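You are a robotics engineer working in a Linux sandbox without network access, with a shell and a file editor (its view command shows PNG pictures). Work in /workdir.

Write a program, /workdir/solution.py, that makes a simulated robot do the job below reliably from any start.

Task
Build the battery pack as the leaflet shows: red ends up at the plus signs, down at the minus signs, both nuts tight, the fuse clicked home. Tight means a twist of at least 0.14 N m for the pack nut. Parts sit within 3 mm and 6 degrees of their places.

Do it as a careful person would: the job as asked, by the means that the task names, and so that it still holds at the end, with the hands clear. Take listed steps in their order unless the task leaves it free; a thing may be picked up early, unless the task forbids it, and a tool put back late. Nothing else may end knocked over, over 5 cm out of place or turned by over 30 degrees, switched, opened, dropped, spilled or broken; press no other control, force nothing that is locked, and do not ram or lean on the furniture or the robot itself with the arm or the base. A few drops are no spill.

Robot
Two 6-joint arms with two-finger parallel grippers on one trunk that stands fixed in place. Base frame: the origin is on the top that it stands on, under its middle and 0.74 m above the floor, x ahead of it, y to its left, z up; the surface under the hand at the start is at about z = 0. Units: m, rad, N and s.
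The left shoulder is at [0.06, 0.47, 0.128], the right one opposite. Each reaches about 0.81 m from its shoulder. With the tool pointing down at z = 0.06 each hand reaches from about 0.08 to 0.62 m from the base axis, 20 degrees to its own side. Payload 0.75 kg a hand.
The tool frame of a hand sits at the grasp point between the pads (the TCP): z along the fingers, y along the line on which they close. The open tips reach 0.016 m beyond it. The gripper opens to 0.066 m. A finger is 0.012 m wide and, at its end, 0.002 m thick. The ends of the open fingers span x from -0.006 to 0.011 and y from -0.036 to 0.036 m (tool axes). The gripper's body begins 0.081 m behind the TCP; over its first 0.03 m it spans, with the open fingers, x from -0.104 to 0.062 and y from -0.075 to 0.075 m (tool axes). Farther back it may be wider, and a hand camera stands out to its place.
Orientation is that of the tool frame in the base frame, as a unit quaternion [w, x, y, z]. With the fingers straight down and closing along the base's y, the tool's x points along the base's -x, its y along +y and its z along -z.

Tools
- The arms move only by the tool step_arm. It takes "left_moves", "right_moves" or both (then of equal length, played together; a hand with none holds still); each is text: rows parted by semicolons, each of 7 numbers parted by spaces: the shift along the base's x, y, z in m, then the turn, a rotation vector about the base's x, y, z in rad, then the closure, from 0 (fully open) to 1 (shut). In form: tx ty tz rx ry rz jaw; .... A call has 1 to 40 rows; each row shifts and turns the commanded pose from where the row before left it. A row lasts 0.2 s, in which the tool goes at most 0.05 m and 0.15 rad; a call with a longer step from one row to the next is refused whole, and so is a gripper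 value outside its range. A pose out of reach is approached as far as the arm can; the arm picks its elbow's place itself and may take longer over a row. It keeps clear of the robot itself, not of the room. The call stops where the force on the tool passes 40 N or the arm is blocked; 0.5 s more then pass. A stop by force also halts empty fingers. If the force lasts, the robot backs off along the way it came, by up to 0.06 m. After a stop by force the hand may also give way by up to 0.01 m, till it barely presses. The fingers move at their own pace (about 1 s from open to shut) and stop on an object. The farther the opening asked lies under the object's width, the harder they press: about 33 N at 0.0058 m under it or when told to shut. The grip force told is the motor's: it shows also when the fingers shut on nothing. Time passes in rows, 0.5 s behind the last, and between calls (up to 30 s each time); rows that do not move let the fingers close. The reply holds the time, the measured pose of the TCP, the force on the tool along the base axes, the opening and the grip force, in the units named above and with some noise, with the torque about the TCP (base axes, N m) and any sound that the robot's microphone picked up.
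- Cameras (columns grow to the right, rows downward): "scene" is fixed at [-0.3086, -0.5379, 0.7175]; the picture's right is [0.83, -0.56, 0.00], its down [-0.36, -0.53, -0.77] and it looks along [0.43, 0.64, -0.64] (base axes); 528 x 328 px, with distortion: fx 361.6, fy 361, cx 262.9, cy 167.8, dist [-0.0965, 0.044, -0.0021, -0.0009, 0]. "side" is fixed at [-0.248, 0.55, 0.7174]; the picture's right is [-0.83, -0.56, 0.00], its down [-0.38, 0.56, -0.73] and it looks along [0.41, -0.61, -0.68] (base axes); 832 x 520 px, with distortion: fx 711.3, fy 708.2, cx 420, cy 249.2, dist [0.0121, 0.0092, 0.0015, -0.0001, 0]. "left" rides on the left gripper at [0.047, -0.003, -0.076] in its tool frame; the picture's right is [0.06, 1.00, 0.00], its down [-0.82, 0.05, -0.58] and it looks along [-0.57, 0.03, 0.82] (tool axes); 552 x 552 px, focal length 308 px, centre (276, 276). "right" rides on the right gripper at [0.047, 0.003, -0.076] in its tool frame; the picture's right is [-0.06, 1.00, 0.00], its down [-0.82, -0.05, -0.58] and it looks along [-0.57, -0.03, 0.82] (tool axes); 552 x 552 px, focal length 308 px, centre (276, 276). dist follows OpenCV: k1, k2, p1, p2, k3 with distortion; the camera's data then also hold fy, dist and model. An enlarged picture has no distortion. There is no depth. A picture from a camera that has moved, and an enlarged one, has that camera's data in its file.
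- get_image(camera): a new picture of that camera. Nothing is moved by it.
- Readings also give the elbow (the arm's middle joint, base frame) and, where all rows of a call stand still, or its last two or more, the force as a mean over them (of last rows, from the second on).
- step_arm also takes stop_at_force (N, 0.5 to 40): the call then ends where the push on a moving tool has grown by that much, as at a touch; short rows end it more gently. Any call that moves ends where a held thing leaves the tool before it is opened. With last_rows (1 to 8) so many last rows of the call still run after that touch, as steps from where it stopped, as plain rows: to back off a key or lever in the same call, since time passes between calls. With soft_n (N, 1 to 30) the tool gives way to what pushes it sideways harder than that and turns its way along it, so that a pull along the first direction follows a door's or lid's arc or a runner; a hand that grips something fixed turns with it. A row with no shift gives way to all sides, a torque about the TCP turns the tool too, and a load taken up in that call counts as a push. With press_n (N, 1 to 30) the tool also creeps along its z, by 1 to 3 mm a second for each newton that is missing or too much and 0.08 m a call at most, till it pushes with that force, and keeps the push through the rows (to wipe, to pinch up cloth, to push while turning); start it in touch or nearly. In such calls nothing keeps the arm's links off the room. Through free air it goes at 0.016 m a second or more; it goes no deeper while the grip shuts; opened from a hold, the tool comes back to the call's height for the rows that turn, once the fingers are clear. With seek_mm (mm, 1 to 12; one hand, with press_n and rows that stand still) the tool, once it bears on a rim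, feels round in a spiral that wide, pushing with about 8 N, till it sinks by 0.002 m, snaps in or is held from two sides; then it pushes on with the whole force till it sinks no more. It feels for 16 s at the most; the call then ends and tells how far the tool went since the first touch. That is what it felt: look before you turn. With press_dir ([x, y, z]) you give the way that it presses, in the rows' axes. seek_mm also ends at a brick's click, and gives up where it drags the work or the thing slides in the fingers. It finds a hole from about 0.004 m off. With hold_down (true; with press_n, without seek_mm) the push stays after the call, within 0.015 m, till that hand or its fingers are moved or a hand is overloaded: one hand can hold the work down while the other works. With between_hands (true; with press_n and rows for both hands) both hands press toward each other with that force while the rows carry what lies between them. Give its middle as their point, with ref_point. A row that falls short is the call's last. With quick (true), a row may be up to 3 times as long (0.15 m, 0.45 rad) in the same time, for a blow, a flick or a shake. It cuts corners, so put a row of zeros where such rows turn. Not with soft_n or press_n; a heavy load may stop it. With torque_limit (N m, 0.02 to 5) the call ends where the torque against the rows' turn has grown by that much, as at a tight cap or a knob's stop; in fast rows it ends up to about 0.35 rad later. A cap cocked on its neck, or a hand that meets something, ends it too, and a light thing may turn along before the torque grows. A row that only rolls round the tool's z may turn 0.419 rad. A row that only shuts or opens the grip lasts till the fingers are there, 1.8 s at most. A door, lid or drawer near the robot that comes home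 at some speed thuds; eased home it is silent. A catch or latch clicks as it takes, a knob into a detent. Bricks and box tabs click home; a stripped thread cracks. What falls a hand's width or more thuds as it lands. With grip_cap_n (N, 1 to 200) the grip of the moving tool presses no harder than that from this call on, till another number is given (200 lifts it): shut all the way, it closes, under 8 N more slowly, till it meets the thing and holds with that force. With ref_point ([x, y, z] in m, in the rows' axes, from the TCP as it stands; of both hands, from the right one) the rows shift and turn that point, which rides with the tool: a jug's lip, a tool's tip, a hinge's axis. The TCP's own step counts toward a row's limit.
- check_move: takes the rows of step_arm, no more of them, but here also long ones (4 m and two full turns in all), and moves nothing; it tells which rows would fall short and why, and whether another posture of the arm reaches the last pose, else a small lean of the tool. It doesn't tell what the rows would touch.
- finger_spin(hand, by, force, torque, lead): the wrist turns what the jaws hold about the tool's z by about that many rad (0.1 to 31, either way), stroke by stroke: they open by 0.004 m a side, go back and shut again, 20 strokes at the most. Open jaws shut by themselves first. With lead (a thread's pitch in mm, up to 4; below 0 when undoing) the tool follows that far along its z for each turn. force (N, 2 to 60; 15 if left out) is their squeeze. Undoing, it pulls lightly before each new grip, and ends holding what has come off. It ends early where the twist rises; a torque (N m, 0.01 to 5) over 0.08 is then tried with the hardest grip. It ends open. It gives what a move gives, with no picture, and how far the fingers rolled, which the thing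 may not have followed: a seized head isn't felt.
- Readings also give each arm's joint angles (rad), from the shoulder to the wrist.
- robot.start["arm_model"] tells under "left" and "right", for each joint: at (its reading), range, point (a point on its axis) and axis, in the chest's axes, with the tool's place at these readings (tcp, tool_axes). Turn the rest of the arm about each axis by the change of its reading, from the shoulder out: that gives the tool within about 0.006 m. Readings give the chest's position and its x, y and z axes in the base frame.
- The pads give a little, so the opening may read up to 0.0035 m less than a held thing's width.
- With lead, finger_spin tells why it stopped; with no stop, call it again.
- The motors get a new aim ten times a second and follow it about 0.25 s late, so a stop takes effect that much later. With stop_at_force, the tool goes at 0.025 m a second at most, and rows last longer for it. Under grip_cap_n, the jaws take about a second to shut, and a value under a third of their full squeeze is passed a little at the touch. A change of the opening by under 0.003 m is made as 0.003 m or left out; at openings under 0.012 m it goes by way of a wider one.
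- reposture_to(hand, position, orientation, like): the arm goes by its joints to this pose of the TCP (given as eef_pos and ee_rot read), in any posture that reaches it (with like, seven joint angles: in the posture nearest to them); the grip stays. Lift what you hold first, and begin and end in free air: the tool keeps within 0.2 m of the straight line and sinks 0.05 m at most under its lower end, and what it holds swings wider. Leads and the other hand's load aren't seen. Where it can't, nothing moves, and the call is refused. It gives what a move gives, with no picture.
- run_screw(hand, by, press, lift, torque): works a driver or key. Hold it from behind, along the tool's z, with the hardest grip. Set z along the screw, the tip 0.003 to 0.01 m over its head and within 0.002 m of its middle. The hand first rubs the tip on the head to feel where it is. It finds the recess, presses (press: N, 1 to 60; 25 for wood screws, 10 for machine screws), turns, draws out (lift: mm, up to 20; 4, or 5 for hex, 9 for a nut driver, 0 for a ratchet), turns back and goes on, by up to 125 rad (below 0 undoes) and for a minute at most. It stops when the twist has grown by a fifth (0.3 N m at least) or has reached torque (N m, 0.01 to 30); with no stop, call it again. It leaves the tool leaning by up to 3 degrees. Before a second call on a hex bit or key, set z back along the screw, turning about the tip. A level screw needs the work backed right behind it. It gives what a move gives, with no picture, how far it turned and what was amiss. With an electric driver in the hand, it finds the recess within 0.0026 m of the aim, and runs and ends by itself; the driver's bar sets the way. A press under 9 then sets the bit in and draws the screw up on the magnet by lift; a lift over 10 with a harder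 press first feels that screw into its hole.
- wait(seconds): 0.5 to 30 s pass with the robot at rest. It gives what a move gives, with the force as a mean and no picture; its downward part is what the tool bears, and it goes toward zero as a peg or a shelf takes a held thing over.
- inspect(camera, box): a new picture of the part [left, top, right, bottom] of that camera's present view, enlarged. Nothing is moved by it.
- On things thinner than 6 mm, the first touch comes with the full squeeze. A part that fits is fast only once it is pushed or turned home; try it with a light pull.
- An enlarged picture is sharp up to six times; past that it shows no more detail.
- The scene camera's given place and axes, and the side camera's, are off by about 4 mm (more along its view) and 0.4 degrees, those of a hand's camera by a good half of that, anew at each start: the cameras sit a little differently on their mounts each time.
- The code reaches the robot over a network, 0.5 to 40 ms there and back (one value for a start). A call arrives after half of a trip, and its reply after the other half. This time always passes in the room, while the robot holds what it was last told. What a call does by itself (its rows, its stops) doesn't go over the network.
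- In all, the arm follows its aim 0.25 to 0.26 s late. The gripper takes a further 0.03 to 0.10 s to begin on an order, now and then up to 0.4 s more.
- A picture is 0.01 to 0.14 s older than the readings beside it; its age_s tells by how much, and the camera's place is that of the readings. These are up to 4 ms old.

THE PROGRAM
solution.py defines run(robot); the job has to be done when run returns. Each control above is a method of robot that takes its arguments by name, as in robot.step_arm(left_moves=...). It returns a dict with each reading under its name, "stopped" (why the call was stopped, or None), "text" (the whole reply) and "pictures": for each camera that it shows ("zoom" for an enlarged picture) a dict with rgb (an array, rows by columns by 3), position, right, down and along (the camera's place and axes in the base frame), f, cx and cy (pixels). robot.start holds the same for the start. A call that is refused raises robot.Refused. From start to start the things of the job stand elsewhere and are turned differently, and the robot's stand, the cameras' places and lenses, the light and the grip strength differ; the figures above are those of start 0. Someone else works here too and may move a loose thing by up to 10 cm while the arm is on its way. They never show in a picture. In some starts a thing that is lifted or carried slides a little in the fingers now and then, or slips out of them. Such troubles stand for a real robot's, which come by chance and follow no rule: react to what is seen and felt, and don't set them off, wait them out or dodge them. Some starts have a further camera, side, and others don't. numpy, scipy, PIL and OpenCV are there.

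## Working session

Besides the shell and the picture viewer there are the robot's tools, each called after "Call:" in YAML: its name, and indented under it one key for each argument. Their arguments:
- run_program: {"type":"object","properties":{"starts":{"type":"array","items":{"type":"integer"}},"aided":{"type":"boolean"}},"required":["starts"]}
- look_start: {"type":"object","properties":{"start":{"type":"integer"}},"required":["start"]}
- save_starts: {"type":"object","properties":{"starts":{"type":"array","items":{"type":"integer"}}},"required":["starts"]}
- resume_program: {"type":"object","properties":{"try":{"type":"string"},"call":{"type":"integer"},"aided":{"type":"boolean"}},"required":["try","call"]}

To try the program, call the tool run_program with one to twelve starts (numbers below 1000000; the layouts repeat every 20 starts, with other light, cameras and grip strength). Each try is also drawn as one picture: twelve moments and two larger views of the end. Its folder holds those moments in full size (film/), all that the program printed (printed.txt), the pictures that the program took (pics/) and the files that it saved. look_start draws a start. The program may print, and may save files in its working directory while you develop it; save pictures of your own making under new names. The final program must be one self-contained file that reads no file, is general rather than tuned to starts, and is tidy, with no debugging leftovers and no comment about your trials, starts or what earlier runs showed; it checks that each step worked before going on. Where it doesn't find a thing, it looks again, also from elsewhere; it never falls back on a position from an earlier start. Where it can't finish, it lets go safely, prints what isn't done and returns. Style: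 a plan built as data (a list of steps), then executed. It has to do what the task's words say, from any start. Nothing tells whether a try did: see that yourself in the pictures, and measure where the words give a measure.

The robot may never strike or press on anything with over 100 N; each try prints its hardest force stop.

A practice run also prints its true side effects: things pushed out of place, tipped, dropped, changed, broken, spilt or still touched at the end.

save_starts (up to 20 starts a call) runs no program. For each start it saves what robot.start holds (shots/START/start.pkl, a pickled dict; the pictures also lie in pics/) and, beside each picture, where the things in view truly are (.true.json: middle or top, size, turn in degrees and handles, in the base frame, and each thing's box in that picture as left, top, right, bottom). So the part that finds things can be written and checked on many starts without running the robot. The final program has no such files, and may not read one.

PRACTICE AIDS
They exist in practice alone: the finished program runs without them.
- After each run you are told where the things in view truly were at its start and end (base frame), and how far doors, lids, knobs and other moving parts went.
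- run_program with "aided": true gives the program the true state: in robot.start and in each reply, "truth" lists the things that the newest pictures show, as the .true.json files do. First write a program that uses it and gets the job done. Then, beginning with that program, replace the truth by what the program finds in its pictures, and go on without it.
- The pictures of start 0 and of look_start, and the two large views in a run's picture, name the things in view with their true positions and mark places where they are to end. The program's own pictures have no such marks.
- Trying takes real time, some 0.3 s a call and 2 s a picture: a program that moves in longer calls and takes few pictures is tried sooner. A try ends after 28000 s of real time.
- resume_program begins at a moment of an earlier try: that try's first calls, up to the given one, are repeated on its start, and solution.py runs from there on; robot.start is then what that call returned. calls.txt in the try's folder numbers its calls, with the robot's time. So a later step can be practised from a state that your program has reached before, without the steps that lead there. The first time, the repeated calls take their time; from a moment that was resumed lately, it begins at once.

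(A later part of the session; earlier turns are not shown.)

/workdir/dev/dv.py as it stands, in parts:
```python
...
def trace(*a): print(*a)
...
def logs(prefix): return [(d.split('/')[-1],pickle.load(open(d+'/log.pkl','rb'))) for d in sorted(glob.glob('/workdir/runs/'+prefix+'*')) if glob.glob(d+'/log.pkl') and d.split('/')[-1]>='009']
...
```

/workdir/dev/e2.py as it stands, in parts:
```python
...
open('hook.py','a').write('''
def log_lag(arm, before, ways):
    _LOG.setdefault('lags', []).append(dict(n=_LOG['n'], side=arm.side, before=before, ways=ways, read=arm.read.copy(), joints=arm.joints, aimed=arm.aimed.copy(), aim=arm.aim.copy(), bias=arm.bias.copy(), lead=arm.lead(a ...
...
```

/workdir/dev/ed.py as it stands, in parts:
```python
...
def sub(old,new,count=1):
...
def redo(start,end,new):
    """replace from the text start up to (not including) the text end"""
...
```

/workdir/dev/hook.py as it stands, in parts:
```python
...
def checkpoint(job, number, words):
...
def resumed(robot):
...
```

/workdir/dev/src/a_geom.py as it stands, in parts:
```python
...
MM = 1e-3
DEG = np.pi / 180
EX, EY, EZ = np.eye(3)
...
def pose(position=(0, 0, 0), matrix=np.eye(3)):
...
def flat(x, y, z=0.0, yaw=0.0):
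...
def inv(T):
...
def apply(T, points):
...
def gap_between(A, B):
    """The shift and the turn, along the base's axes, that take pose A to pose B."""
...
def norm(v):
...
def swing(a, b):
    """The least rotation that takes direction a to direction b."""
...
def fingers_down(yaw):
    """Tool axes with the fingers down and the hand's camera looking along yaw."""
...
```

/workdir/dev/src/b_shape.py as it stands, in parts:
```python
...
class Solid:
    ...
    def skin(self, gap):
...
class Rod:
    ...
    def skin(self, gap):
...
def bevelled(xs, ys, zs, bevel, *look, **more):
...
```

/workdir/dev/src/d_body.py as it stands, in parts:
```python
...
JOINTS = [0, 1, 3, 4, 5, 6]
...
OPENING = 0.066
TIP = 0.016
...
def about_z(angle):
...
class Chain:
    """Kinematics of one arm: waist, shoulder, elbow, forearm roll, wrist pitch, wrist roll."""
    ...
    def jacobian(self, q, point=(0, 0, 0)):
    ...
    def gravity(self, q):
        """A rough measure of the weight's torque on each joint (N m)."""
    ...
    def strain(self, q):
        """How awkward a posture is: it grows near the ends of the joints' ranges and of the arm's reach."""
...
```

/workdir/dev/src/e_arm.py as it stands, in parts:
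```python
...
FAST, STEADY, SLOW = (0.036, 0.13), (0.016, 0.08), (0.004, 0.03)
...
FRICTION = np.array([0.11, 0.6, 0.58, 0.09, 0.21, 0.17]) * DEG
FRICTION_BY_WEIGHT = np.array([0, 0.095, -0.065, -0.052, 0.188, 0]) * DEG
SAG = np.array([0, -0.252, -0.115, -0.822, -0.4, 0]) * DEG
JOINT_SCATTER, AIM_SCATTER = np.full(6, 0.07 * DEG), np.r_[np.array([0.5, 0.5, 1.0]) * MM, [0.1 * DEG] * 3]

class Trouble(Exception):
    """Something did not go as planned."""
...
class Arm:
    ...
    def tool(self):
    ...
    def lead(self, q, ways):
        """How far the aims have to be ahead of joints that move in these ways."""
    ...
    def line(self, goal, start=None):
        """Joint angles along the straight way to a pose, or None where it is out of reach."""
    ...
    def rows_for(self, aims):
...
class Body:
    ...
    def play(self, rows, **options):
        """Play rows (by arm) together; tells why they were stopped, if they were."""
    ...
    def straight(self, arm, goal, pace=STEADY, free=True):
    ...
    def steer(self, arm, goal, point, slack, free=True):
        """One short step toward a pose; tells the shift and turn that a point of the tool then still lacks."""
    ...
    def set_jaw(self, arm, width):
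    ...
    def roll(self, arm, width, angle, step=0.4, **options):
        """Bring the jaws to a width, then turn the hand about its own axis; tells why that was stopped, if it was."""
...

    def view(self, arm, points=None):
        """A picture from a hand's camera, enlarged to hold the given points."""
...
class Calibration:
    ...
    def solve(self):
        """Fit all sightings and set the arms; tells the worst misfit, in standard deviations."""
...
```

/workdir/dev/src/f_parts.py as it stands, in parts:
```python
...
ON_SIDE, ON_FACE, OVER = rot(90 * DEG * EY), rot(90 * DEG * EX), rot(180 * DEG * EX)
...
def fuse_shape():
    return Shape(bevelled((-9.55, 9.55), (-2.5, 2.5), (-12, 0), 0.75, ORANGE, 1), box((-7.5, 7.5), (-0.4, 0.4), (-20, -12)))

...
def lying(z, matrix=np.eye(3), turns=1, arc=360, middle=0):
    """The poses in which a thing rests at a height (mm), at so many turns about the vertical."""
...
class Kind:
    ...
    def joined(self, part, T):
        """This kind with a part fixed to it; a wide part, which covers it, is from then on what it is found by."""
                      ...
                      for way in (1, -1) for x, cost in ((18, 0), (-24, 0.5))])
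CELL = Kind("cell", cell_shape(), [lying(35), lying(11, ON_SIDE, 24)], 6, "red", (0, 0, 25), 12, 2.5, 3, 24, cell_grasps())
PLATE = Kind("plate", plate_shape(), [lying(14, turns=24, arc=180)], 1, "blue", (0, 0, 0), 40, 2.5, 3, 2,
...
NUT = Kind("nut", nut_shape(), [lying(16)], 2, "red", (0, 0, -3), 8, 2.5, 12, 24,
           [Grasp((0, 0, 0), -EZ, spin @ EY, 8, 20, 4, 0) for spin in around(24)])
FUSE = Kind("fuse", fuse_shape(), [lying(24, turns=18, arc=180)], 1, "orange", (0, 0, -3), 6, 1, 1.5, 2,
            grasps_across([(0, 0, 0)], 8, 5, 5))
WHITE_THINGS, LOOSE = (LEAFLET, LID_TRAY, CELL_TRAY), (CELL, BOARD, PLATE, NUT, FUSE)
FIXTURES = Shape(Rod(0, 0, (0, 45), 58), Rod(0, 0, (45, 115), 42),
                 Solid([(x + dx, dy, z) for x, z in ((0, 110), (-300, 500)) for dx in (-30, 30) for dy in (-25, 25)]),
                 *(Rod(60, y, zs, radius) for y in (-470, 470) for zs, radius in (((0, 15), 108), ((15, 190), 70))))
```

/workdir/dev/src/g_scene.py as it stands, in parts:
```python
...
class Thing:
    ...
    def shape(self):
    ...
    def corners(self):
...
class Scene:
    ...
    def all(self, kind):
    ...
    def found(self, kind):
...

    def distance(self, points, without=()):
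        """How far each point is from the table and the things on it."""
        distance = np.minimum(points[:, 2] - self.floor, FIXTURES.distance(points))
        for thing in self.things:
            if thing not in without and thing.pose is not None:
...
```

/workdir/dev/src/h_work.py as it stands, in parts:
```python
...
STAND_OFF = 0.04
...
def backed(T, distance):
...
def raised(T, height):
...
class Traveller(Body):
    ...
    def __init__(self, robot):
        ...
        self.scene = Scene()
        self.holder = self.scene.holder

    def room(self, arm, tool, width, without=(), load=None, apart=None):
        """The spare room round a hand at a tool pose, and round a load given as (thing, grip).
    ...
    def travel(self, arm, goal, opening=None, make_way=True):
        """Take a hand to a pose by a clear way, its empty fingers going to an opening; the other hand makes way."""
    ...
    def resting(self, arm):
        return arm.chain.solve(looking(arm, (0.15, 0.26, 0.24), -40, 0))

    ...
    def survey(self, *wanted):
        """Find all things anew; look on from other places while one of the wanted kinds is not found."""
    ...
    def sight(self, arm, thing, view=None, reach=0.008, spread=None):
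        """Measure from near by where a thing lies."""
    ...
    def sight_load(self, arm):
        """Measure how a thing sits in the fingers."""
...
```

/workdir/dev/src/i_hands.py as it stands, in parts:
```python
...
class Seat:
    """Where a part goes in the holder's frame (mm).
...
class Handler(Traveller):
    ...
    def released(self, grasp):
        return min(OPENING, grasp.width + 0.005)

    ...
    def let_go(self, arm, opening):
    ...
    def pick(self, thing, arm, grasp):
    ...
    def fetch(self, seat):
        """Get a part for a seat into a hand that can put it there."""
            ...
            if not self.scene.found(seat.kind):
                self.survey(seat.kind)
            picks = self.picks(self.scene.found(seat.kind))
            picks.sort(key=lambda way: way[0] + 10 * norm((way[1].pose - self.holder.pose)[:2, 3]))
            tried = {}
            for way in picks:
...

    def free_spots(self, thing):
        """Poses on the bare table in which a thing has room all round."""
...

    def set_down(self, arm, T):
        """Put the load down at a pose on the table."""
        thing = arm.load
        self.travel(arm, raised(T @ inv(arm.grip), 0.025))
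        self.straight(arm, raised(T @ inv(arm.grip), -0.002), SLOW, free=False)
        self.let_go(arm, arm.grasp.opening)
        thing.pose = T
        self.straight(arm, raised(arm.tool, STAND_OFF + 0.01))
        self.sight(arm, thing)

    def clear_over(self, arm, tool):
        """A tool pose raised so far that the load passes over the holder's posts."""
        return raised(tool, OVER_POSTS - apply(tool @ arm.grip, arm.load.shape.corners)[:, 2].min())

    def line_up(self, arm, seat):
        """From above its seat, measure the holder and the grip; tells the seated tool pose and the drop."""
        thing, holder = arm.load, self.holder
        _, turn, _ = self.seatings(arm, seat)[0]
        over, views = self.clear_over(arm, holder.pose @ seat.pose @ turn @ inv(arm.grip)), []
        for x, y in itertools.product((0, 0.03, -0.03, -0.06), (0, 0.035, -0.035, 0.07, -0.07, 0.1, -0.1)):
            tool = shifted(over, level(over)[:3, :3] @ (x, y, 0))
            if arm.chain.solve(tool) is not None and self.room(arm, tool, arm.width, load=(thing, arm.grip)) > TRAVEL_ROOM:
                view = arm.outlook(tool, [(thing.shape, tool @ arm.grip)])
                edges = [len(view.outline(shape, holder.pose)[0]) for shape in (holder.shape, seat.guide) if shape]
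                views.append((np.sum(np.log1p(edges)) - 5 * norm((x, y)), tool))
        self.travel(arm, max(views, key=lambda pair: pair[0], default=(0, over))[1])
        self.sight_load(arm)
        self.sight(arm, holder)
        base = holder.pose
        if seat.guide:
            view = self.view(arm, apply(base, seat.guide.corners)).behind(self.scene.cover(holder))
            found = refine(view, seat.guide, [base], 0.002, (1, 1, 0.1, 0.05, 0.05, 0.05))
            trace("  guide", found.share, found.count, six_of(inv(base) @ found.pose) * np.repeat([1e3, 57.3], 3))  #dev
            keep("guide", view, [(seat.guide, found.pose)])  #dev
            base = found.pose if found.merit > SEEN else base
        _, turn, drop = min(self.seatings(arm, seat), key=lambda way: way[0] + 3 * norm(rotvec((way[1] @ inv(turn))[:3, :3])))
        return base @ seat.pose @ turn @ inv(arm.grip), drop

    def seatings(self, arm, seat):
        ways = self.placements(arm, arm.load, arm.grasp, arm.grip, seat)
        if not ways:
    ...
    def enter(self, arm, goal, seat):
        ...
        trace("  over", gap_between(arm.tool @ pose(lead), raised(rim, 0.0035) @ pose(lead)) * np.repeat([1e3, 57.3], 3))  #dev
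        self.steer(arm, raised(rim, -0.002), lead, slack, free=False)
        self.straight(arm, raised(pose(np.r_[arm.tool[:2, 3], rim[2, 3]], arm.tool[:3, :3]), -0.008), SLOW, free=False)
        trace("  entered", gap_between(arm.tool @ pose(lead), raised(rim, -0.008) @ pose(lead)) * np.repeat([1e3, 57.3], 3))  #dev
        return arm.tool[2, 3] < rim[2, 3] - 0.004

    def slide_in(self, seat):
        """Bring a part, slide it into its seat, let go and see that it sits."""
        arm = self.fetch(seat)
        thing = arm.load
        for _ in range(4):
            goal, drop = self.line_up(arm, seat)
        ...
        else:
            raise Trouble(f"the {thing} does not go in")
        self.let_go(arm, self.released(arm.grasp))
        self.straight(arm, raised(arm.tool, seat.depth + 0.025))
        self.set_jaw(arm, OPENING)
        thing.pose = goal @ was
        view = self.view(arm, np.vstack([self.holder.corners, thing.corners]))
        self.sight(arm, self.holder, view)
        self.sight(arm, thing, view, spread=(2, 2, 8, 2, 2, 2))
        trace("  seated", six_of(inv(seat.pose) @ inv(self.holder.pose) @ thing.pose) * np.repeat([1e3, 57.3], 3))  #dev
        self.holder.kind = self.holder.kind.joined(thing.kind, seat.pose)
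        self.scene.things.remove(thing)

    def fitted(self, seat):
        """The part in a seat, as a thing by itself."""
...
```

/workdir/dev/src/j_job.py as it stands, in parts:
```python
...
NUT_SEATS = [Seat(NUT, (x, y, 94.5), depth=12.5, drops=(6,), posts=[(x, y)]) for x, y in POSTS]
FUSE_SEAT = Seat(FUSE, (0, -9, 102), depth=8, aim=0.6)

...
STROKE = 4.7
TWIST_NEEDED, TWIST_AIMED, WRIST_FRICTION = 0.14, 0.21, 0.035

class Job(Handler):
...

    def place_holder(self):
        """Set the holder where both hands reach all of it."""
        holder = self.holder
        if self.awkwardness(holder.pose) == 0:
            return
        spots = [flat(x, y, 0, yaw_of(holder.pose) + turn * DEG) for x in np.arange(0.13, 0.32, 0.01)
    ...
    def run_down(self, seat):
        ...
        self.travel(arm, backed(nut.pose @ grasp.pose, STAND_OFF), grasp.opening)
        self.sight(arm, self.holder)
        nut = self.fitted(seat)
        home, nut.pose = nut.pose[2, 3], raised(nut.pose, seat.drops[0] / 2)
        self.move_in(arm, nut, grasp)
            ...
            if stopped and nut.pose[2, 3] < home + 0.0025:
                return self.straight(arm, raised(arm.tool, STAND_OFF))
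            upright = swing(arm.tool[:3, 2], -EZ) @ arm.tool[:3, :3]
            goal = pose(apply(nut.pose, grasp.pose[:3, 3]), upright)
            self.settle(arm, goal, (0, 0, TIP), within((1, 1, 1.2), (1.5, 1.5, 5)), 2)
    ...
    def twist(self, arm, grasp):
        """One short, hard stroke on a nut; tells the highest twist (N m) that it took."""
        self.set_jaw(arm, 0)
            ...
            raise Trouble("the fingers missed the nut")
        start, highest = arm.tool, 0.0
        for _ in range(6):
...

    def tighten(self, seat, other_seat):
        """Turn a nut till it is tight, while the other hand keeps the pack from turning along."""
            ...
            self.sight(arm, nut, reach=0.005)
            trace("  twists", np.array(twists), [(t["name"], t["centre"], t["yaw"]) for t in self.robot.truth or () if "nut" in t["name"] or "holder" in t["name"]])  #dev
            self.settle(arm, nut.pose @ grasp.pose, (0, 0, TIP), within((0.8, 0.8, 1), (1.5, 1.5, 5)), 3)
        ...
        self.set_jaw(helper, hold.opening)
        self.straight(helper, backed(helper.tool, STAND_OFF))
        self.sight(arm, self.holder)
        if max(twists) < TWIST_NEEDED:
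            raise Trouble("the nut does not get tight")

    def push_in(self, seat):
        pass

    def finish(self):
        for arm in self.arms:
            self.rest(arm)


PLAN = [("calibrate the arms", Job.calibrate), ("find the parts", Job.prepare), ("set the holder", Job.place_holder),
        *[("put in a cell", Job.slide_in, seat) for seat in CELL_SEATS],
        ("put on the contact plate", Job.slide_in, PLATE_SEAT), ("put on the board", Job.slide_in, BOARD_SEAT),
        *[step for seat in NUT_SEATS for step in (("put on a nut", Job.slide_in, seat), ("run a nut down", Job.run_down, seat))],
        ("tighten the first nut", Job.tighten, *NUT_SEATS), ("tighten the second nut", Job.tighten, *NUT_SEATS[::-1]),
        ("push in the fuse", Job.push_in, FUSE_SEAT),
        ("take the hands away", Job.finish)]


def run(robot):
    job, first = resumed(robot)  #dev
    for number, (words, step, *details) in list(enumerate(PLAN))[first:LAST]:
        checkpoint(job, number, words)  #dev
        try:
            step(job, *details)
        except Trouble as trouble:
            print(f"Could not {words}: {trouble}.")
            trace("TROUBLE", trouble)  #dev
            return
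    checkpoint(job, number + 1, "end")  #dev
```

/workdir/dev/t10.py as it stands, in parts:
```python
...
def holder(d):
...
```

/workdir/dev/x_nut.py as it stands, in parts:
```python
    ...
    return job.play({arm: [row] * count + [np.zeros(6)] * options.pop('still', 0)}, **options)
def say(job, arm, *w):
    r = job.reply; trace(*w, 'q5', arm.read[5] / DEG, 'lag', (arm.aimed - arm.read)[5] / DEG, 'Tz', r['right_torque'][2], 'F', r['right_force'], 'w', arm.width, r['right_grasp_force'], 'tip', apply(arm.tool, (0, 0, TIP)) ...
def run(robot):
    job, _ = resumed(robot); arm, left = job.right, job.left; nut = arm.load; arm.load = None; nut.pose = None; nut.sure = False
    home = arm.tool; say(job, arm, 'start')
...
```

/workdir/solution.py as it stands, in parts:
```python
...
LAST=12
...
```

Call:
resume_program:
  try: "015_start2"
  call: 286
  aided: true

```text
start 2: the program ran to its end; ended at 606 s after 54 calls; force stops 2, the hardest at 40 N; side effects: none; picture: runs/024_start2/film.png
truly, at the start (base frame, m): cell holder middle [0.198, -0.002, 0.047], turned 127.0 degrees; pack cell middle [0.103, 0.239, 0.037], turned 16.0 degrees; pack cell middle [0.176, 0.278, 0.037], turned 32.0 degrees; pack cell middle [0.133, 0.278, 0.037], turned -139.0 degrees; pack cell middle [0.201, 0.11, 0.033], turned -128.0 degrees; pack cell middle [0.102, 0.179, 0.037], turned -79.0 degrees; pack cell middle [0.224, 0.145, 0.037], turned 25.0 degrees; contact plate middle [0.25, -0.19, 0.009], turned -90.0 degrees; protection board middle [0.205, -0.284, 0.013], turned 110.0 degrees; blade fuse middle [0.118, -0.24, 0.014], turned -90.0 degrees; pack nut middle [0.16, -0.14, 0.011], turned 171.0 degrees; pack nut middle [0.118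, -0.185, 0.011], turned -90.0 degrees; battery pack leaflet middle [0.427, 0.024, 0.133], turned -93.0 degrees; lid tray middle [0.19, -0.19, 0.008], turned -90.0 degrees; cell tray middle [0.17, 0.205, 0.009], turned -90.0 degrees
truly, at the end (base frame, m): cell holder middle [0.2, 0.009, 0.047], turned 141.0 degrees; pack cell middle [0.207, 0.019, 0.042], turned -81.0 degrees; pack cell middle [0.226, 0.003, 0.042], turned 7.0 degrees; pack cell middle [0.189, 0.033, 0.042], turned 127.0 degrees; pack cell middle [0.192, 0.0, 0.042], turned -120.0 degrees; pack cell middle [0.173, 0.015, 0.042], turned 70.0 degrees; pack cell middle [0.21, -0.015, 0.042], turned -30.0 degrees; contact plate middle [0.2, 0.009, 0.074], turned -39.0 degrees; protection board middle [0.199, 0.009, 0.085], turned 141.0 degrees; blade fuse middle [0.204, 0.016, 0.095], turned -39.0 degrees; pack nut middle [0.16, -0.14, 0.011], turned 171.0 degrees; pack nut middle [0.24, -0.024, 0.094], turned 147.0 degrees; battery pack leaflet middle [0.427, 0.024, 0.133], turned -93.0 degrees; cell tray middle [0.17, 0.205, 0.009], turned -90.0 degrees; lid tray middle [0.19, -0.19, 0.008], turned -90.0 degrees
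```

```bash
cd /workdir/dev; grep -v "steer\| try" ../runs/024_start2/trace.txt | cut -c1-250 | tail -n +6
```

```text
[313   572]   over [ 0.21  0.32 -1.29  0.    0.01 -0.05]
[315   574]   entered [-1.24 -2.1  -5.38 -0.78  0.27 -0.08]
[315   574] entered? False
[315   574] entered F [1.2, 4.8, 12.4] w 0.004 33.0 tip [  2.94 -11.19  98.19] lean [-0.29  1.22] lag [ 0.08 -0.23  0.68 -0.02 -0.55  0.09]
[316   574]   in hand fuse 1.0 26 off [ 0.25  0.01 -0.73 -0.01  0.42 -0.07] 0.004
[316   574] [ -0.14 -10.5  107.92  -0.66   0.16   0.14] [('holder', [201, 13, 47], 142.0, 0), ('e fuse', [207, 20, 99], -38.0, 1)]
[317   576] own 5 None F [3.2, 10.2, 7.5] w 0.004 32.6 tip [  2.81 -10.64  98.2 ] lean [-0.22  1.11] lag [-0.03 -1.14  0.5   0.01  0.01 -0.02]
[318   578] own 10 None F [3.6, 14.7, 13.7] w 0.004 33.2 tip [ 2.45 -9.77 97.24] lean [-0.16  1.1 ] lag [-0.06 -0.39  0.8   0.01  0.37 -0.03]
[319   580] own 14 None F [-0.2, 4.7, 11.6] w 0.004 32.6 tip [ 2.2  -7.08 97.44] lean [-0.36  1.  ] lag [-0.08  0.51  0.71 -0.22  0.52 -0.02]
[320   582] own 18 None F [3.1, 12.6, 17.7] w 0.004 32.8 tip [ 1.96 -6.94 96.95] lean [-0.34  1.03] lag [-0.06  1.01  1.16 -0.26  0.71 -0.02]
[321   583]    >> step_arm None ['heard: snap']
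[321   583] own 22 None F [5.0, 18.1, 24.4] w 0.004 33.0 tip [ 1.85 -4.94 93.8 ] lean [-0.36  0.68] lag [-0.17  1.48  1.15 -0.23  1.03 -0.01]
[322   585] own 26 None F [2.3, 11.6, 23.5] w 0.004 33.0 tip [ 1.26 -4.21 93.62] lean [-0.37  0.5 ] lag [-0.16  1.97  1.7  -0.24  0.94 -0.  ]
[323   586]    >> step_arm stopped in row 4 (right hand): the force on the tool passed its limit at 40 N (the readings are from after the stop); the commanded pose is now the measured one ['stops so far: 1, the hardest at 40 N', 'stopped in row 4 (ri
[323   586] own 30 stopped in row 4 (right hand): the force on the tool passed its limit at 40 N (the readings are from after the stop); the commanded pose is now the measured one F [-2.3, -8.6, -2.1] w 0.004 33.3 tip [ 0.89 -4.15 95.74] lean [-0.16 
[324   588]    >> step_arm stopped in row 6 (right hand): the force on the tool passed its limit at 40 N (the readings are from after the stop); the commanded pose is now the measured one ['stops so far: 2, the hardest at 40 N', 'stopped in row 6 (ri
[324   588] own 34 stopped in row 6 (right hand): the force on the tool passed its limit at 40 N (the readings are from after the stop); the commanded pose is now the measured one F [1.0, 2.4, 0.6] w 0.004 33.3 tip [ 0.76 -4.5  93.53] lean [-0.07  0.
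[325   590]    >> step_arm None ['stops so far: 2, the hardest at 40 N']
[325   590] own 20 None F [0.7, 6.8, 19.4] w 0.004 32.8 tip [ 0.75 -4.22 93.21] lean [-0.5   0.54] lag [-0.05  1.33  0.6  -0.29  0.99  0.16]
[326   591]    >> step_arm None ['stops so far: 2, the hardest at 40 N']
[326   591] own 5 None F [-2.0, -7.2, -0.1] w 0.004 32.9 tip [ 0.99 -6.3  93.41] lean [-0.82  0.15] lag [ 0.1  -1.15 -0.39 -0.29 -0.18  0.2 ]
[327   593]    >> step_arm None ['stops so far: 2, the hardest at 40 N']
[327   593] own 0 None F [-2.2, -8.3, -3.3] w 0.004 33.0 tip [ 1.31 -7.87 96.57] lean [-0.67  0.39] lag [ 0.1  -1.72 -0.56 -0.15 -0.55  0.19]
[328   593]   in hand fuse 1.0 24 off [-0.08 -0.01 -0.02 -0.03  0.05 -0.11] 0.004
[328   593] [ -1.26  -6.84 106.33   0.31   0.43   0.42] [('holder', [200, 8, 47], 141.0, 1), ('e fuse', [206, 17, 97], -38.0, 1)]
[329   597]    >> step_arm None ['stops so far: 2, the hardest at 40 N']
[329   597] press F [1.4, 2.2, 23.3] w 0.004 32.9 tip [  2.22 -16.52  94.52] lean [0.51 3.49] lag [ 0.28 -0.88 -2.46  0.06  3.81  0.3 ]
[330   598]    >> step_arm None ['stops so far: 2, the hardest at 40 N']
[330   598] still F [0.6, 0.9, 22.6] w 0.004 32.8 tip [  2.29 -16.44  94.4 ] lean [0.51 3.52] lag [ 0.28 -0.85 -2.53  0.06  3.88  0.29]
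[331   599]    >> step_arm None ['stops so far: 2, the hardest at 40 N']
[332   600]    >> step_arm None ['stops so far: 2, the hardest at 40 N']
[332   600] up F [-1.9, -9.4, 6.6] w 0.019 0.1 tip [  2.84 -14.    90.68] lean [-0.11  2.72] lag [ 0.27 -1.31 -2.44 -0.31  3.3   0.28]
[333   601]    >> step_arm None ['stops so far: 2, the hardest at 40 N']
[333   601] up F [-1.5, -10.5, -1.0] w 0.02 0.0 tip [  2.95 -13.13  90.58] lean [-0.34  1.88] lag [ 0.21 -1.87 -1.48 -0.28  2.03  0.13]
[334   602]    >> step_arm None ['stops so far: 2, the hardest at 40 N']
[334   602] up F [-2.1, -9.6, -2.6] w 0.02 0.2 tip [  4.22 -11.06  94.65] lean [-0.49  1.36] lag [-0.02 -1.88 -0.68 -0.26  0.69  0.01]
[335   602]    >> step_arm None ['stops so far: 2, the hardest at 40 N']
[335   602] up F [-2.2, -8.9, -3.2] w 0.02 0.0 tip [  4.22 -10.94 100.45] lean [-0.54  1.17] lag [-0.03 -1.85  0.39 -0.25 -0.6  -0.09]
[336   603]    >> step_arm None ['stops so far: 2, the hardest at 40 N']
[336   603] up F [-2.1, -8.6, -2.8] w 0.02 0.1 tip [  4.23 -10.98 106.39] lean [-0.61  0.96] lag [-0.02 -1.89  1.61 -0.26 -2.   -0.22]
[337   604]    >> step_arm None ['stops so far: 2, the hardest at 40 N']
[337   604] up F [-2.5, -8.1, -2.8] w 0.02 0.1 tip [  4.42 -11.63 115.48] lean [-0.6   0.99] lag [-0.02 -1.84  3.26 -0.25 -3.67 -0.32]
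[338   605]    >> step_arm None ['stops so far: 2, the hardest at 40 N']
[338   605] up F [-2.5, -7.9, -3.5] w 0.02 0.1 tip [  4.49 -11.6  122.17] lean [-0.63  0.92] lag [-0.02 -1.81  4.49 -0.26 -5.   -0.34]
[339   606]    >> step_arm None ['stops so far: 2, the hardest at 40 N']
[339   606] up F [-2.7, -7.4, -4.3] w 0.02 0.0 tip [  4.68 -12.06 130.35] lean [-0.62  0.97] lag [-0.02 -1.82  6.06 -0.26 -6.52 -0.36]
[340   606] [('holder', [200, 9, 47], 141.0, 0), ('e fuse', [204, 16, 95], -39.0, 4)]
[340   606] real 215.631 cpu 17.768
```

```bash
cd /workdir/dev; cat > t45.py <<'E'
from dv import *
L=logs('024')[0][1]; ch=Chain('right')
lags={317:[-0.03,-1.14,0.5,0.01,0.01,-0.02],318:[-0.06,-0.39,0.8,0.01,0.37,-0.03],319:[-0.08,0.51,0.71,-0.22,0.52,-0.02],320:[-0.06,1.01,1.16,-0.26,0.71,-0.02],321:[-0.17,1.48,1.15,-0.23,1.03,-0.01],322:[-0.16,1.97,1.7,-0.24,0.94,0],315:[0.08,-0.23,0.68,-0.02,-0.55,0.09]}
for n,lag in lags.items():
    r=L['calls'][n-287]['reply']; q=np.array(r['right_joint angles'])[JOINTS]; J=ch.jacobian(q)
    F=np.array(r.get('right_mean force',r['right_force'])); tau=-J.T@np.r_[F,r['right_torque']]
    print(n,F,'tau',tau,'lag-sag',np.array(lag)-SAG*ch.gravity(q)/DEG)
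print(ch.gravity(q), J[:3].T, (FRICTION+FRICTION_BY_WEIGHT*np.abs(ch.gravity(q)))/DEG)
E
python t45.py
```

```text
317 [ 3.43 11.75  9.94] tau [ 0.05  5.17  5.88 -0.13  2.48  0.01] lag-sag [-0.03  0.53  0.86 -0.01  0.02 -0.02]
318 [ 3.86 14.13 13.22] tau [-0.1   6.85  7.45 -0.17  2.96  0.05] lag-sag [-0.06  1.28  1.16 -0.01  0.38 -0.03]
319 [ 1.21  8.65 13.8 ] tau [-0.56  7.54  6.69 -0.32  2.24 -0.01] lag-sag [-0.08  2.17  1.07 -0.24  0.53 -0.02]
320 [ 3.03 12.1  18.2 ] tau [-0.17  9.55  8.69 -0.18  2.78  0.02] lag-sag [-0.06  2.67  1.52 -0.28  0.72 -0.02]
321 [ 4.83 17.89 24.38] tau [-0.08 12.58 11.85 -0.17  3.8   0.01] lag-sag [-0.17  3.14  1.5  -0.25  1.04 -0.01]
322 [ 2.77 12.43 24.8 ] tau [-0.28 13.23 11.08 -0.25  3.16 -0.04] lag-sag [-0.16  3.63  2.05 -0.26  0.95  0.  ]
315 [ 1.2  4.8 12.4] tau [-0.07  6.16  4.72 -0.21  0.84 -0.01] lag-sag [ 0.08  1.44  1.04 -0.04 -0.54  0.09]
[ 0.    6.65  3.1  -0.02  0.03 -0.  ] [[-0.5   0.14  0.  ]
 [-0.   -0.01 -0.52]
 [-0.07 -0.23 -0.31]
 [-0.19  0.06  0.01]
 [-0.06 -0.19 -0.01]
 [ 0.    0.    0.  ]] [0.11 1.23 0.38 0.09 0.22 0.17]
```

```bash
cd /workdir/dev; cat > p5.py <<'E'
from ed import *
sub('''JOINT_SCATTER, AIM_SCATTER =''','''STIFFNESS = np.array([43, 265, 227, 10.4, 37, 10.4])
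JOINT_SCATTER, AIM_SCATTER =''')
sub('''    def view(self, arm, points=None):''','''    def press(self, arm, forces):
        """Push straight down with each force (N) in turn till something is heard, then ease off; tells if it was."""
        give = -arm.chain.jacobian(arm.joints, (0, 0, TIP))[2] / STIFFNESS
        start, heard = arm.read + arm.lead(arm.joints, np.zeros(6)), False
        for force in forces:
            stopped = self.play({arm: arm.rows_for(np.linspace(arm.aimed, start + force * give, 3)[1:]) + [np.zeros(6)] * 3})
            heard = any(sound in self.reply["text"] for sound in ("snap", "click"))
            say(self, arm, "press", force, stopped)  #dev
            if stopped or heard:
                break
        eased = arm.read + arm.lead(arm.joints, np.zeros(6))
        self.play({arm: arm.rows_for(np.linspace(arm.aimed, eased, 4)[1:]) + [np.zeros(6)] * 2})
        say(self, arm, "eased")  #dev
        return heard

    def view(self, arm, points=None):''')
sub('def log_lag(','''def say(job, arm, *w):
    r = job.reply; trace('  ', *w, 'F', r[arm.side + '_force'], 'w', arm.width, 'tip', apply(inv(job.holder.pose) @ arm.tool, (0, 0, TIP)) / MM, 'lean', arm.tool[:2, 2] / DEG, 'lag', (arm.aimed - arm.read) / DEG)
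def truly(job, *names): return [(t['name'][-6:], [round(1000 * c) for c in t['centre']], t['yaw'], t['tilt']) for t in job.robot.truth or () if any(n in t['name'] for n in names)]
def log_lag(''')
sub('bevelled((-9.55, 9.55), (-2.5, 2.5)','bevelled((-9.45, 9.45), (-2.5, 2.5)')
sub('FUSE_SEAT = Seat(FUSE, (0, -9, 102), depth=8, aim=0.6)','FUSE_SEAT = Seat(FUSE, (0, -9, 103.5), depth=6.5, drops=(5.5,))')
sub('''        self.steer(arm, raised(rim, -0.002), lead, slack, free=False)
        self.straight(arm, raised(pose(np.r_[arm.tool[:2, 3], rim[2, 3]], arm.tool[:3, :3]), -0.008), SLOW, free=False)
        trace("  entered", gap_between(arm.tool @ pose(lead), raised(rim, -0.008) @ pose(lead)) * np.repeat([1e3, 57.3], 3))  #dev
        return arm.tool[2, 3] < rim[2, 3] - 0.004
''','''        self.steer(arm, raised(rim, -0.002), lead, slack, free=False)
        way = min(0.008, seat.depth - seat.drops[0] + 0.001)
        if way > 0.003:
            self.straight(arm, raised(pose(np.r_[arm.tool[:2, 3], rim[2, 3]], arm.tool[:3, :3]), -way), SLOW, free=False)
        trace("  entered", gap_between(arm.tool @ pose(lead), raised(rim, -way) @ pose(lead)) * np.repeat([1e3, 57.3], 3))  #dev
        return arm.tool[2, 3] < rim[2, 3] - way / 2
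''')
redo('''    def push_in(self, seat):''','''    def finish(self''','''    def push_in(self, seat):
        """Bring the fuse and press it into its socket till it clicks."""
        arm = self.fetch(seat)
        for _ in range(4):
            goal, _ = self.line_up(arm, seat)
            self.enter(arm, goal, seat)
            trace(truly(self, "fuse", "holder"))  #dev
            if self.press(arm, range(8, 39, 5)) or arm.tool[2, 3] < goal[2, 3] + 0.002:
                self.view(arm); trace(truly(self, "fuse", "holder"))  #dev
                return self.leave(arm, seat)
            self.straight(arm, self.clear_over(arm, arm.tool))
        raise Trouble("the fuse does not click home")

''')
sub('''            raise Trouble(f"the {thing} does not go in")
        self.let_go(arm, self.released(arm.grasp))
        self.straight(arm, raised(arm.tool, seat.depth + 0.025))
        self.set_jaw(arm, OPENING)
        thing.pose = goal @ was
        view''','''            raise Trouble(f"the {thing} does not go in")
        self.leave(arm, seat)

    def leave(self, arm, seat):
        """Let go of a part in its seat and see that it sits."""
        thing = arm.load
        self.let_go(arm, self.released(arm.grasp))
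        self.straight(arm, raised(arm.tool, seat.depth + 0.025))
        self.set_jaw(arm, OPENING)
        thing.pose = self.holder.pose @ seat.pose
        view''')
sub('return min(OPENING, grasp.width + 0.005)','return float(np.clip(grasp.width + 0.005, 0.02, OPENING))')
redo('''        start, highest = arm.tool, 0.0''','''    def tighten(self''','''        start, felt = arm.tool, []
        for _ in range(7):
            self.roll(arm, 0, 0.09, 0.05)
            felt.append(-arm.tool[:3, 2] @ self.reply[arm.side + "_torque"] - WRIST_FRICTION)
            strayed = norm((arm.tool - start)[:2, 3])
            trace("   twist", arm.rolled / DEG, "lag", -arm.chain.sign * (arm.aimed - arm.read)[5] / DEG, "T", felt[-1], "strayed", strayed / MM, arm.width, self.reply[arm.side + "_grasp_force"])  #dev
            if len(felt) > 2 and (np.mean(felt[-3:]) > TWIST_AIMED or strayed > 0.003):
                break
        self.roll(arm, grasp.opening, gap_between(arm.tool, start)[3:] @ start[:3, 2])
        return np.convolve(felt, np.ones(3) / 3, "valid").max()

''')
sub('tells the highest twist (N m) that it took','tells the highest twist (N m) that it took, as a mean of three readings')
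sub('TWIST_NEEDED, TWIST_AIMED, WRIST_FRICTION = 0.14, 0.21, 0.035','TWIST_NEEDED, TWIST_AIMED, WRIST_FRICTION = 0.14, 0.2, 0.035')
sub('''[(t["name"], t["centre"], t["yaw"]) for t in self.robot.truth or () if "nut" in t["name"] or "holder" in t["name"]]''','truly(self, "nut", "holder")')
E
python p5.py; cat > x_b.py <<'E'
def run(robot):
    job, _ = resumed(robot); arm = job.right; nut = arm.load; seat = NUT_SEATS[0]
    job.holder.kind.round = False
    job.let_go(arm, 0.025); job.straight(arm, raised(arm.tool, 0.035))
    job.holder.kind = job.holder.kind.joined(NUT, seat.pose); job.scene.things.remove(nut)
    seat = FUSE_SEAT; job.scene.misses = []; job.scene.all(FUSE)[0].pose = flat(.115, -.2415, .024, -90 * DEG)
    job.push_in(seat); trace(truly(job, 'fuse', 'holder'))
E
python build.py x_b.py from=015_start2:12
```

```text
resume 015_start2 call 286
1970 lines
```

Call:
resume_program:
  try: "015_start2"
  call: 286
  aided: true

```text
start 2: the program ran to its end; ended at 566 s after 36 calls; force stops 0; side effects: none; picture: runs/025_start2/film.png
truly, at the start (base frame, m): cell holder middle [0.198, -0.002, 0.047], turned 127.0 degrees; pack cell middle [0.103, 0.239, 0.037], turned 16.0 degrees; pack cell middle [0.176, 0.278, 0.037], turned 32.0 degrees; pack cell middle [0.133, 0.278, 0.037], turned -139.0 degrees; pack cell middle [0.201, 0.11, 0.033], turned -128.0 degrees; pack cell middle [0.102, 0.179, 0.037], turned -79.0 degrees; pack cell middle [0.224, 0.145, 0.037], turned 25.0 degrees; contact plate middle [0.25, -0.19, 0.009], turned -90.0 degrees; protection board middle [0.205, -0.284, 0.013], turned 110.0 degrees; blade fuse middle [0.118, -0.24, 0.014], turned -90.0 degrees; pack nut middle [0.16, -0.14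, 0.011], turned 171.0 degrees; pack nut middle [0.118, -0.185, 0.011], turned -90.0 degrees; battery pack leaflet middle [0.427, 0.024, 0.133], turned -93.0 degrees; lid tray middle [0.19, -0.19, 0.008], turned -90.0 degrees; cell tray middle [0.17, 0.205, 0.009], turned -90.0 degrees
truly, at the end (base frame, m): cell holder middle [0.2, 0.01, 0.047], turned 141.0 degrees; pack cell middle [0.207, 0.02, 0.042], turned -80.0 degrees; pack cell middle [0.226, 0.005, 0.042], turned 7.0 degrees; pack cell middle [0.189, 0.034, 0.042], turned 128.0 degrees; pack cell middle [0.193, 0.001, 0.042], turned -120.0 degrees; pack cell middle [0.174, 0.016, 0.042], turned 70.0 degrees; pack cell middle [0.211, -0.014, 0.042], turned -29.0 degrees; contact plate middle [0.2, 0.01, 0.074], turned -39.0 degrees; protection board middle [0.2, 0.01, 0.085], turned 141.0 degrees; blade fuse middle [0.206, 0.017, 0.095], turned -38.0 degrees; pack nut middle [0.16, -0.14, 0.011], turned 171.0 degrees; pack nut middle [0.241, -0.022, 0.094], turned 147.0 degrees; battery pack leaflet middle [0.427, 0.024, 0.133], turned -93.0 degrees; cell tray middle [0.17, 0.205, 0.009], turned -90.0 degrees; lid tray middle [0.19, -0.19, 0.008], turned -90.0 degrees
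```

```bash
cd /workdir/dev; grep -v "steer\| try" ../runs/025_start2/trace.txt | cut -c1-250
```

```text
[288   521] pick fuse right [ 115.  -241.5   24. ] yaw -90.0
[290   524]   sight fuse 0.985 65 moved [-0.55 -0.52 -1.06 -0.64 -0.26 -1.09] [ 114.45 -242.02   22.94]
[294   530]   closed on fuse right 0.004 [-0.54  1.02  0.54 -0.22 -0.25 -0.12]
[297   535]   in hand fuse 1.0 24 off [ 0.3  -0.05 -1.33 -0.13  0.64 -0.12] 0.004
[298   535]   sight holder 0.719 287 moved [-0.17 -0.83 -0.1   0.29  0.   -0.28] [200.24   8.73   0.21]
[309   550]   over [ 0.23 -0.36 -0.5   0.01  0.08  0.14]
[310   551]   entered [-0.48  0.15 -3.31  0.25  0.14 -0.23]
[310   551] [('holder', [200, 12, 47], 142.0, 0), ('e fuse', [206, 18, 102], -38.0, 1)]
[311   553]    press 8 None F [2.0, 7.6, 3.9] w 0.004 tip [  2.4   -9.06 100.98] lean [-0.57  0.34] lag [ 0.02 -0.86  0.24 -0.1  -0.01 -0.07]
[312   554]    press 13 None F [-0.4, -0.9, 3.2] w 0.004 tip [ 2.5  -7.89 99.41] lean [-0.63  0.13] lag [-0.05 -0.31  0.31 -0.16  0.08 -0.09]
[313   556]    press 18 None F [0.8, 1.5, 7.9] w 0.004 tip [ 2.36 -7.93 99.12] lean [-0.54  0.07] lag [-0.07  0.21  0.69 -0.12  0.08 -0.1 ]
[314   557]    press 23 None F [0.5, 3.0, 12.4] w 0.004 tip [ 2.02 -8.01 97.44] lean [-0.44  0.09] lag [-0.07  0.76  0.74 -0.09  0.47 -0.05]
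[315   559]    press 28 None F [3.8, 13.9, 21.7] w 0.004 tip [ 1.94 -7.89 96.54] lean [-0.44  0.08] lag [-0.07  1.31  0.94 -0.16  0.64 -0.05]
[316   560]    >> step_arm None ['heard: snap']
[316   560]    press 33 None F [3.1, 10.9, 21.8] w 0.004 tip [ 1.51 -6.31 93.69] lean [-0.57 -0.36] lag [-0.1   1.74  0.96 -0.23  0.65 -0.06]
[317   562]    eased F [-0.9, -4.3, -4.1] w 0.004 tip [ 1.53 -6.39 94.19] lean [-0.57 -0.33] lag [ 0.02 -1.68 -0.28 -0.   -0.07 -0.07]
[318   562] [('holder', [200, 10, 48], 141.0, 1), ('e fuse', [205, 16, 95], -38.0, 1)]
[322   566]   sight holder 0.678 250 moved [-0.09 -2.01  0.33 -0.25 -0.23 -0.28] [200.15   6.71   0.54]
[322   566]   sight fuse 1.0 66 moved [ 0.06 -1.72  0.33 -1.12  0.29  0.2 ] [205.9   13.63 104.06]
[322   566]   seated [-0.49 -0.24  0.    1.    0.15  0.48]
[322   566] [('holder', [200, 10, 47], 141.0, 0), ('e fuse', [206, 17, 95], -38.0, 1)]
[322   566] real 136.945 cpu 6.298
```

```bash
cd /workdir/dev; cat > p6.py <<'E'
from ed import *
sub('''            if stopped or heard:
                break
        eased = arm.read + arm.lead(arm.joints, np.zeros(6))
''','''            if stopped or heard or norm(self.reply[arm.side + "_force"]) > 33:
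                break
        eased = arm.read + arm.lead(arm.joints, np.zeros(6)) + 6 * give
''')
sub('range(8, 39, 5)','range(15, 51, 4)')
sub('[lying(35), lying(11, ON_SIDE, 24)]','[lying(35), lying(11, ON_SIDE, 24), lying(33, OVER)]')
sub('(0.15, 0.26, 0.24), -40, 0','(0.15, 0.28, 0.24), -40, 0')
redo('''    def free_spots(self, thing):''','''    def clear_over(self''','''    def set_down(self, arm, T):
        """Put the load down at a pose on the table."""
        thing = arm.load
        self.travel(arm, raised(T @ inv(arm.grip), 0.02))
        self.straight(arm, raised(T @ inv(arm.grip), -0.002), SLOW, free=False)
        self.let_go(arm, arm.grasp.opening)
        thing.pose = T
        self.straight(arm, backed(arm.tool, STAND_OFF + 0.01))
        self.sight(arm, thing)

    def put_aside(self, arm):
        """Put the load down on the bare table, at the nearest place with room all round."""
        thing, ways = arm.load, []
        rest = max((rests[0] for rests in thing.kind.rests), key=lambda T: T[2, :3] @ thing.pose[2, :3])
        upright = swing(thing.pose[:3, :3] @ rest[2, :3], EZ) @ thing.pose[:3, :3]
        height = -(thing.shape.corners @ upright[2]).min()
        for x, y, turn in itertools.product(np.arange(0, 0.45, 0.02), np.arange(-0.38, 0.39, 0.02), range(-90, 91, 30)):
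            T = pose((x, y, height), about_z(turn * DEG) @ upright)
            ways.append((norm(T[:2, 3] - thing.pose[:2, 3]) + abs(turn) / 3000, T))
        ground = thing.kind.skin[::5]
        for _, T in sorted(ways, key=lambda way: way[0]):
            points, tool = apply(T, ground) * (1, 1, 0) + (0, 0, 0.008), T @ inv(arm.grip)
            if self.scene.distance(points, [thing], floor=False).min() < 0.015 or norm(T[:2, 3] - self.holder.pose[:2, 3]) < 0.15:
                continue
            qs = [arm.chain.solve(raised(tool, rise)) for rise in (0, 0.06)]
            if all(q is not None and arm.chain.strain(q) < 0.3 for q in qs) \\
                    and self.room(arm, raised(tool, 0.004), arm.grasp.opening, [thing]) > 0:
                trace("aside", str(thing), T[:3, 3] / MM)  #dev
                return self.set_down(arm, T)
        raise Trouble(f"there is no room to put down the {thing}")

    def uncover(self, thing):
        """Put aside whatever lies on a thing."""
        lifted = np.vstack([apply(raised(thing.pose, rise), thing.kind.skin) for rise in (0.006, 0.012, 0.02)])
        for other in [other for kind in LOOSE for other in self.scene.found(kind) if other is not thing]:
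            if other.shape.distance(apply(inv(other.pose), lifted)).min() < -0.0005 and other.corners[:, 2].max() > thing.corners[:, 2].max():
                for _, _, arm, grasp in self.picks([other])[:1]:
                    self.pick(other, arm, grasp)
                    self.sight_load(arm)
                    self.put_aside(arm)

''')
sub('''    def distance(self, points, without=()):
        """How far each point is from the table and the things on it."""
        distance = np.minimum(points[:, 2] - self.floor, FIXTURES.distance(points))
''','''    def distance(self, points, without=(), floor=True):
        """How far each point is from the table and the things on it."""
        distance = np.minimum(points[:, 2] - self.floor if floor else np.inf, FIXTURES.distance(points))
''')
sub('''                self.survey(seat.kind)
            picks = self.picks''','''                self.survey(seat.kind)
            if not seat.kind.round and self.scene.found(seat.kind):
                self.uncover(self.scene.found(seat.kind)[0])
            picks = self.picks''')
redo('''    def leave(self, arm, seat):''','''    def fitted(self''','''    def leave(self, arm, seat):
        """Let go of a part in its seat and see that it sits."""
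        thing = arm.load
        self.let_go(arm, self.released(arm.grasp))
        self.straight(arm, raised(arm.tool, seat.depth + 0.025))
        self.set_jaw(arm, OPENING)
        thing.pose = self.holder.pose @ seat.pose
        view = self.view(arm, np.vstack([self.holder.corners, thing.corners]))
        self.sight(arm, self.holder, view)
        if not self.sits(arm, thing, seat, view):
            raise Trouble(f"the {thing} does not sit")

    def sits(self, arm, thing, seat, view):
        """Tells if a picture shows a part in its seat; from then on it counts as a piece of the holder."""
        target = self.holder.pose @ seat.pose
        thing.pose = target
        self.sight(arm, thing, view, spread=(2, 2, 8, 2, 2, 2))
        off = gap_between(target, thing.pose)
        trace("  seated", off * np.repeat([1e3, 57.3], 3))  #dev
        if norm(off[:2]) > 0.004 or not -0.004 < off[2] < seat.drops[0] + 0.003 or norm(off[3:5]) > 5 * DEG:
            return False
        self.holder.kind = self.holder.kind.joined(thing.kind, seat.pose)
        self.scene.things.remove(thing)
        return True

    def look_at_pack(self, arm):
        """Measure the holder from above."""
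        above = [pose(self.holder.pose[:3, 3] + 0.17 * EZ, fingers_down(yaw * DEG)) for yaw in range(0, 360, 30)]
        ways = [(norm(q - arm.joints), T) for T in above if (q := arm.chain.solve(T)) is not None]
        if not ways:
            raise Trouble("the holder is out of reach")
        self.travel(arm, min(ways, key=lambda way: way[0])[1], None if arm.load else OPENING)
        self.sight(arm, self.holder, reach=0.015)

    def is_in(self, seat):
        """After a mishap, see whether a part has got into its seat all the same."""
        place = (self.holder.pose @ seat.pose)[:2, 3]
        things = [thing for thing in self.scene.all(seat.kind) if not thing.sure or norm(thing.pose[:2, 3] - place) < 0.02]
        if not things or any(arm.load for arm in self.arms):
            return False
        arm, thing = self.left if place[1] > 0 else self.right, max(things, key=lambda one: one.sure)
        self.look_at_pack(arm)
        try:
            return self.sits(arm, thing, seat, self.view(arm, self.holder.corners))
        except Trouble:
            thing.pose = None
            return False

''')
sub('''        """Bring a part, slide it into its seat, let go and see that it sits."""
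        arm = self.fetch(seat)''','''        """Bring a part, slide it into its seat, let go and see that it sits."""
        if self.mishaps and self.is_in(seat):
            return
        arm = self.fetch(seat)''')
sub('''        """Bring the fuse and press it into its socket till it clicks."""
        arm = self.fetch(seat)''','''        """Bring the fuse and press it into its socket till it clicks."""
        if self.mishaps and self.is_in(seat):
            return
        arm = self.fetch(seat)''')
sub('''        self.holder = self.scene.holder
''','''        self.holder, self.mishaps = self.scene.holder, 0
''')
sub('''                return self.straight(arm, raised(arm.tool, STAND_OFF))
''','''                self.straight(arm, raised(arm.tool, STAND_OFF))
                return self.look_at_pack(arm)
''')
sub('''        self.sight(arm, self.holder)
        nut = self.fitted(seat)
        home,''','''        home,''')
sub('''        self.straight(helper, backed(helper.tool, STAND_OFF))
        self.sight(arm, self.holder)
''','''        self.straight(helper, backed(helper.tool, STAND_OFF))
        self.rest(helper)
        self.look_at_pack(arm)
''')
sub('''        if self.awkwardness(holder.pose) == 0:
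            return''','''        if self.awkwardness(holder.pose) <= tolerance:
            return''')
sub('def place_holder(self):','def place_holder(self, tolerance=0.0):')
redo('''    def finish(self):''',None,'''    def finish(self):
        for arm in self.arms:
            self.rest(arm)

    def withdraw(self):
        """Let go of whatever is not being carried, and take both hands out of the way."""
        for arm in self.arms:
            if arm.load and (arm.width < 0.002 or arm.load is self.other(arm).load):
                arm.load.sure, arm.load = arm.load is self.other(arm).load, None
            if not arm.load:
                self.set_jaw(arm, min(OPENING, arm.width + 0.012))
        for arm in self.arms:
            ways = [goal for goal in (backed(arm.tool, STAND_OFF), raised(arm.tool, STAND_OFF)) if arm.line(goal)]
            if ways and arm.tool[2, 3] < 0.22:
                self.straight(arm, ways[0])
        for arm in sorted(self.arms, key=lambda one: -one.tool[2, 3]):
            self.rest(arm)

    def recover(self):
        """Get ready to try a step again: see where everything is now, and give up a grip that has failed twice."""
        self.withdraw()
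        if self.scene.floor > 0:
            return
        self.survey()
        for arm in self.arms:
            if arm.load and (self.mishaps % 2 == 0 or arm.load.kind is not self.wanted):
                self.put_aside(arm)
        if not any(arm.load for arm in self.arms):
            self.place_holder(0.02)

    def carry_out(self, words, step, *details):
        """Try a step till it works; tells whether it did."""
        self.wanted = details[0].kind if details else None
        for self.mishaps in range(TRIES):
            try:
                if self.mishaps:
                    self.recover()
                step(self, *details)
                return True
            except Trouble as trouble:
                print(f"Trouble while trying to {words}: {trouble}.")
                trace("TROUBLE", trouble)  #dev
                pickle.dump(_LOG, open("log.pkl", "wb"))  #dev
        return False

    def give_up(self):
        """Put down what is held and take the hands away, as far as that goes."""
        for step in (self.withdraw, *(lambda arm=arm: arm.load and self.put_aside(arm) for arm in self.arms), self.finish):
            try:
                step()
            except Trouble as trouble:
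                print(f"Trouble while giving up: {trouble}.")


TRIES = 7
PLAN = [("calibrate the arms", Job.calibrate), ("find the parts", Job.prepare), ("set the holder", Job.place_holder),
        *[("put in a cell", Job.slide_in, seat) for seat in CELL_SEATS],
        ("put on the contact plate", Job.slide_in, PLATE_SEAT), ("put on the board", Job.slide_in, BOARD_SEAT),
        *[step for seat in NUT_SEATS for step in (("put on a nut", Job.slide_in, seat), ("run a nut down", Job.run_down, seat))],
        ("tighten the first nut", Job.tighten, *NUT_SEATS), ("tighten the second nut", Job.tighten, *NUT_SEATS[::-1]),
        ("push in the fuse", Job.push_in, FUSE_SEAT), ("take the hands away", Job.finish)]


def run(robot):
    job, first = resumed(robot)  #dev
    for number, step in list(enumerate(PLAN))[first:LAST]:
        checkpoint(job, number, step[0])  #dev
        if not job.carry_out(*step):
            job.give_up()
            print("Not done: " + "; ".join(words for words, *_ in PLAN[number:]) + ".")
            return
    checkpoint(job, number + 1, "end")  #dev
    print("The pack is built.")
''')
E
python p6.py; python build.py; sed -n '/def fetch/,/def set_down/p' src/i_hands.py
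```

```text
2072 lines
    def fetch(self, seat):
        """Get a part for a seat into a hand that can put it there."""
        arm = next((arm for arm in self.arms if arm.load), None)
        if arm is None:
            if not self.scene.found(seat.kind):
                self.survey(seat.kind)
            if not seat.kind.round and self.scene.found(seat.kind):
                self.uncover(self.scene.found(seat.kind)[0])
            picks = self.picks(self.scene.found(seat.kind))
            picks.sort(key=lambda way: way[0] + 10 * norm((way[1].pose - self.holder.pose)[:2, 3]))
            tried = {}
            for way in picks:
                _, thing, arm, grasp = way
                key = (arm, round((seat.pose @ grasp.pose)[2, 2], 1), None if thing.kind.round else grasp)
                if key not in tried:
                    tried[key] = way, bool(self.placements(arm, thing, grasp, inv(grasp.pose), seat))
            direct = (way for way, seats in tried.values() if seats)
            passed = (way for way in picks[:6] if any(self.meetings(way[2], way[1], inv(way[3].pose), seat)))
            _, thing, arm, grasp = next(itertools.chain(direct, passed), (None,) * 4)
            if thing is None:
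                raise Trouble(f"no {seat.kind.name} can be picked up")
            self.pick(thing, arm, grasp)
        if not self.placements(arm, arm.load, arm.grasp, arm.grip, seat):
            arm = self.hand_over(arm, seat)
        return arm

    def set_down(self, arm, T):
```

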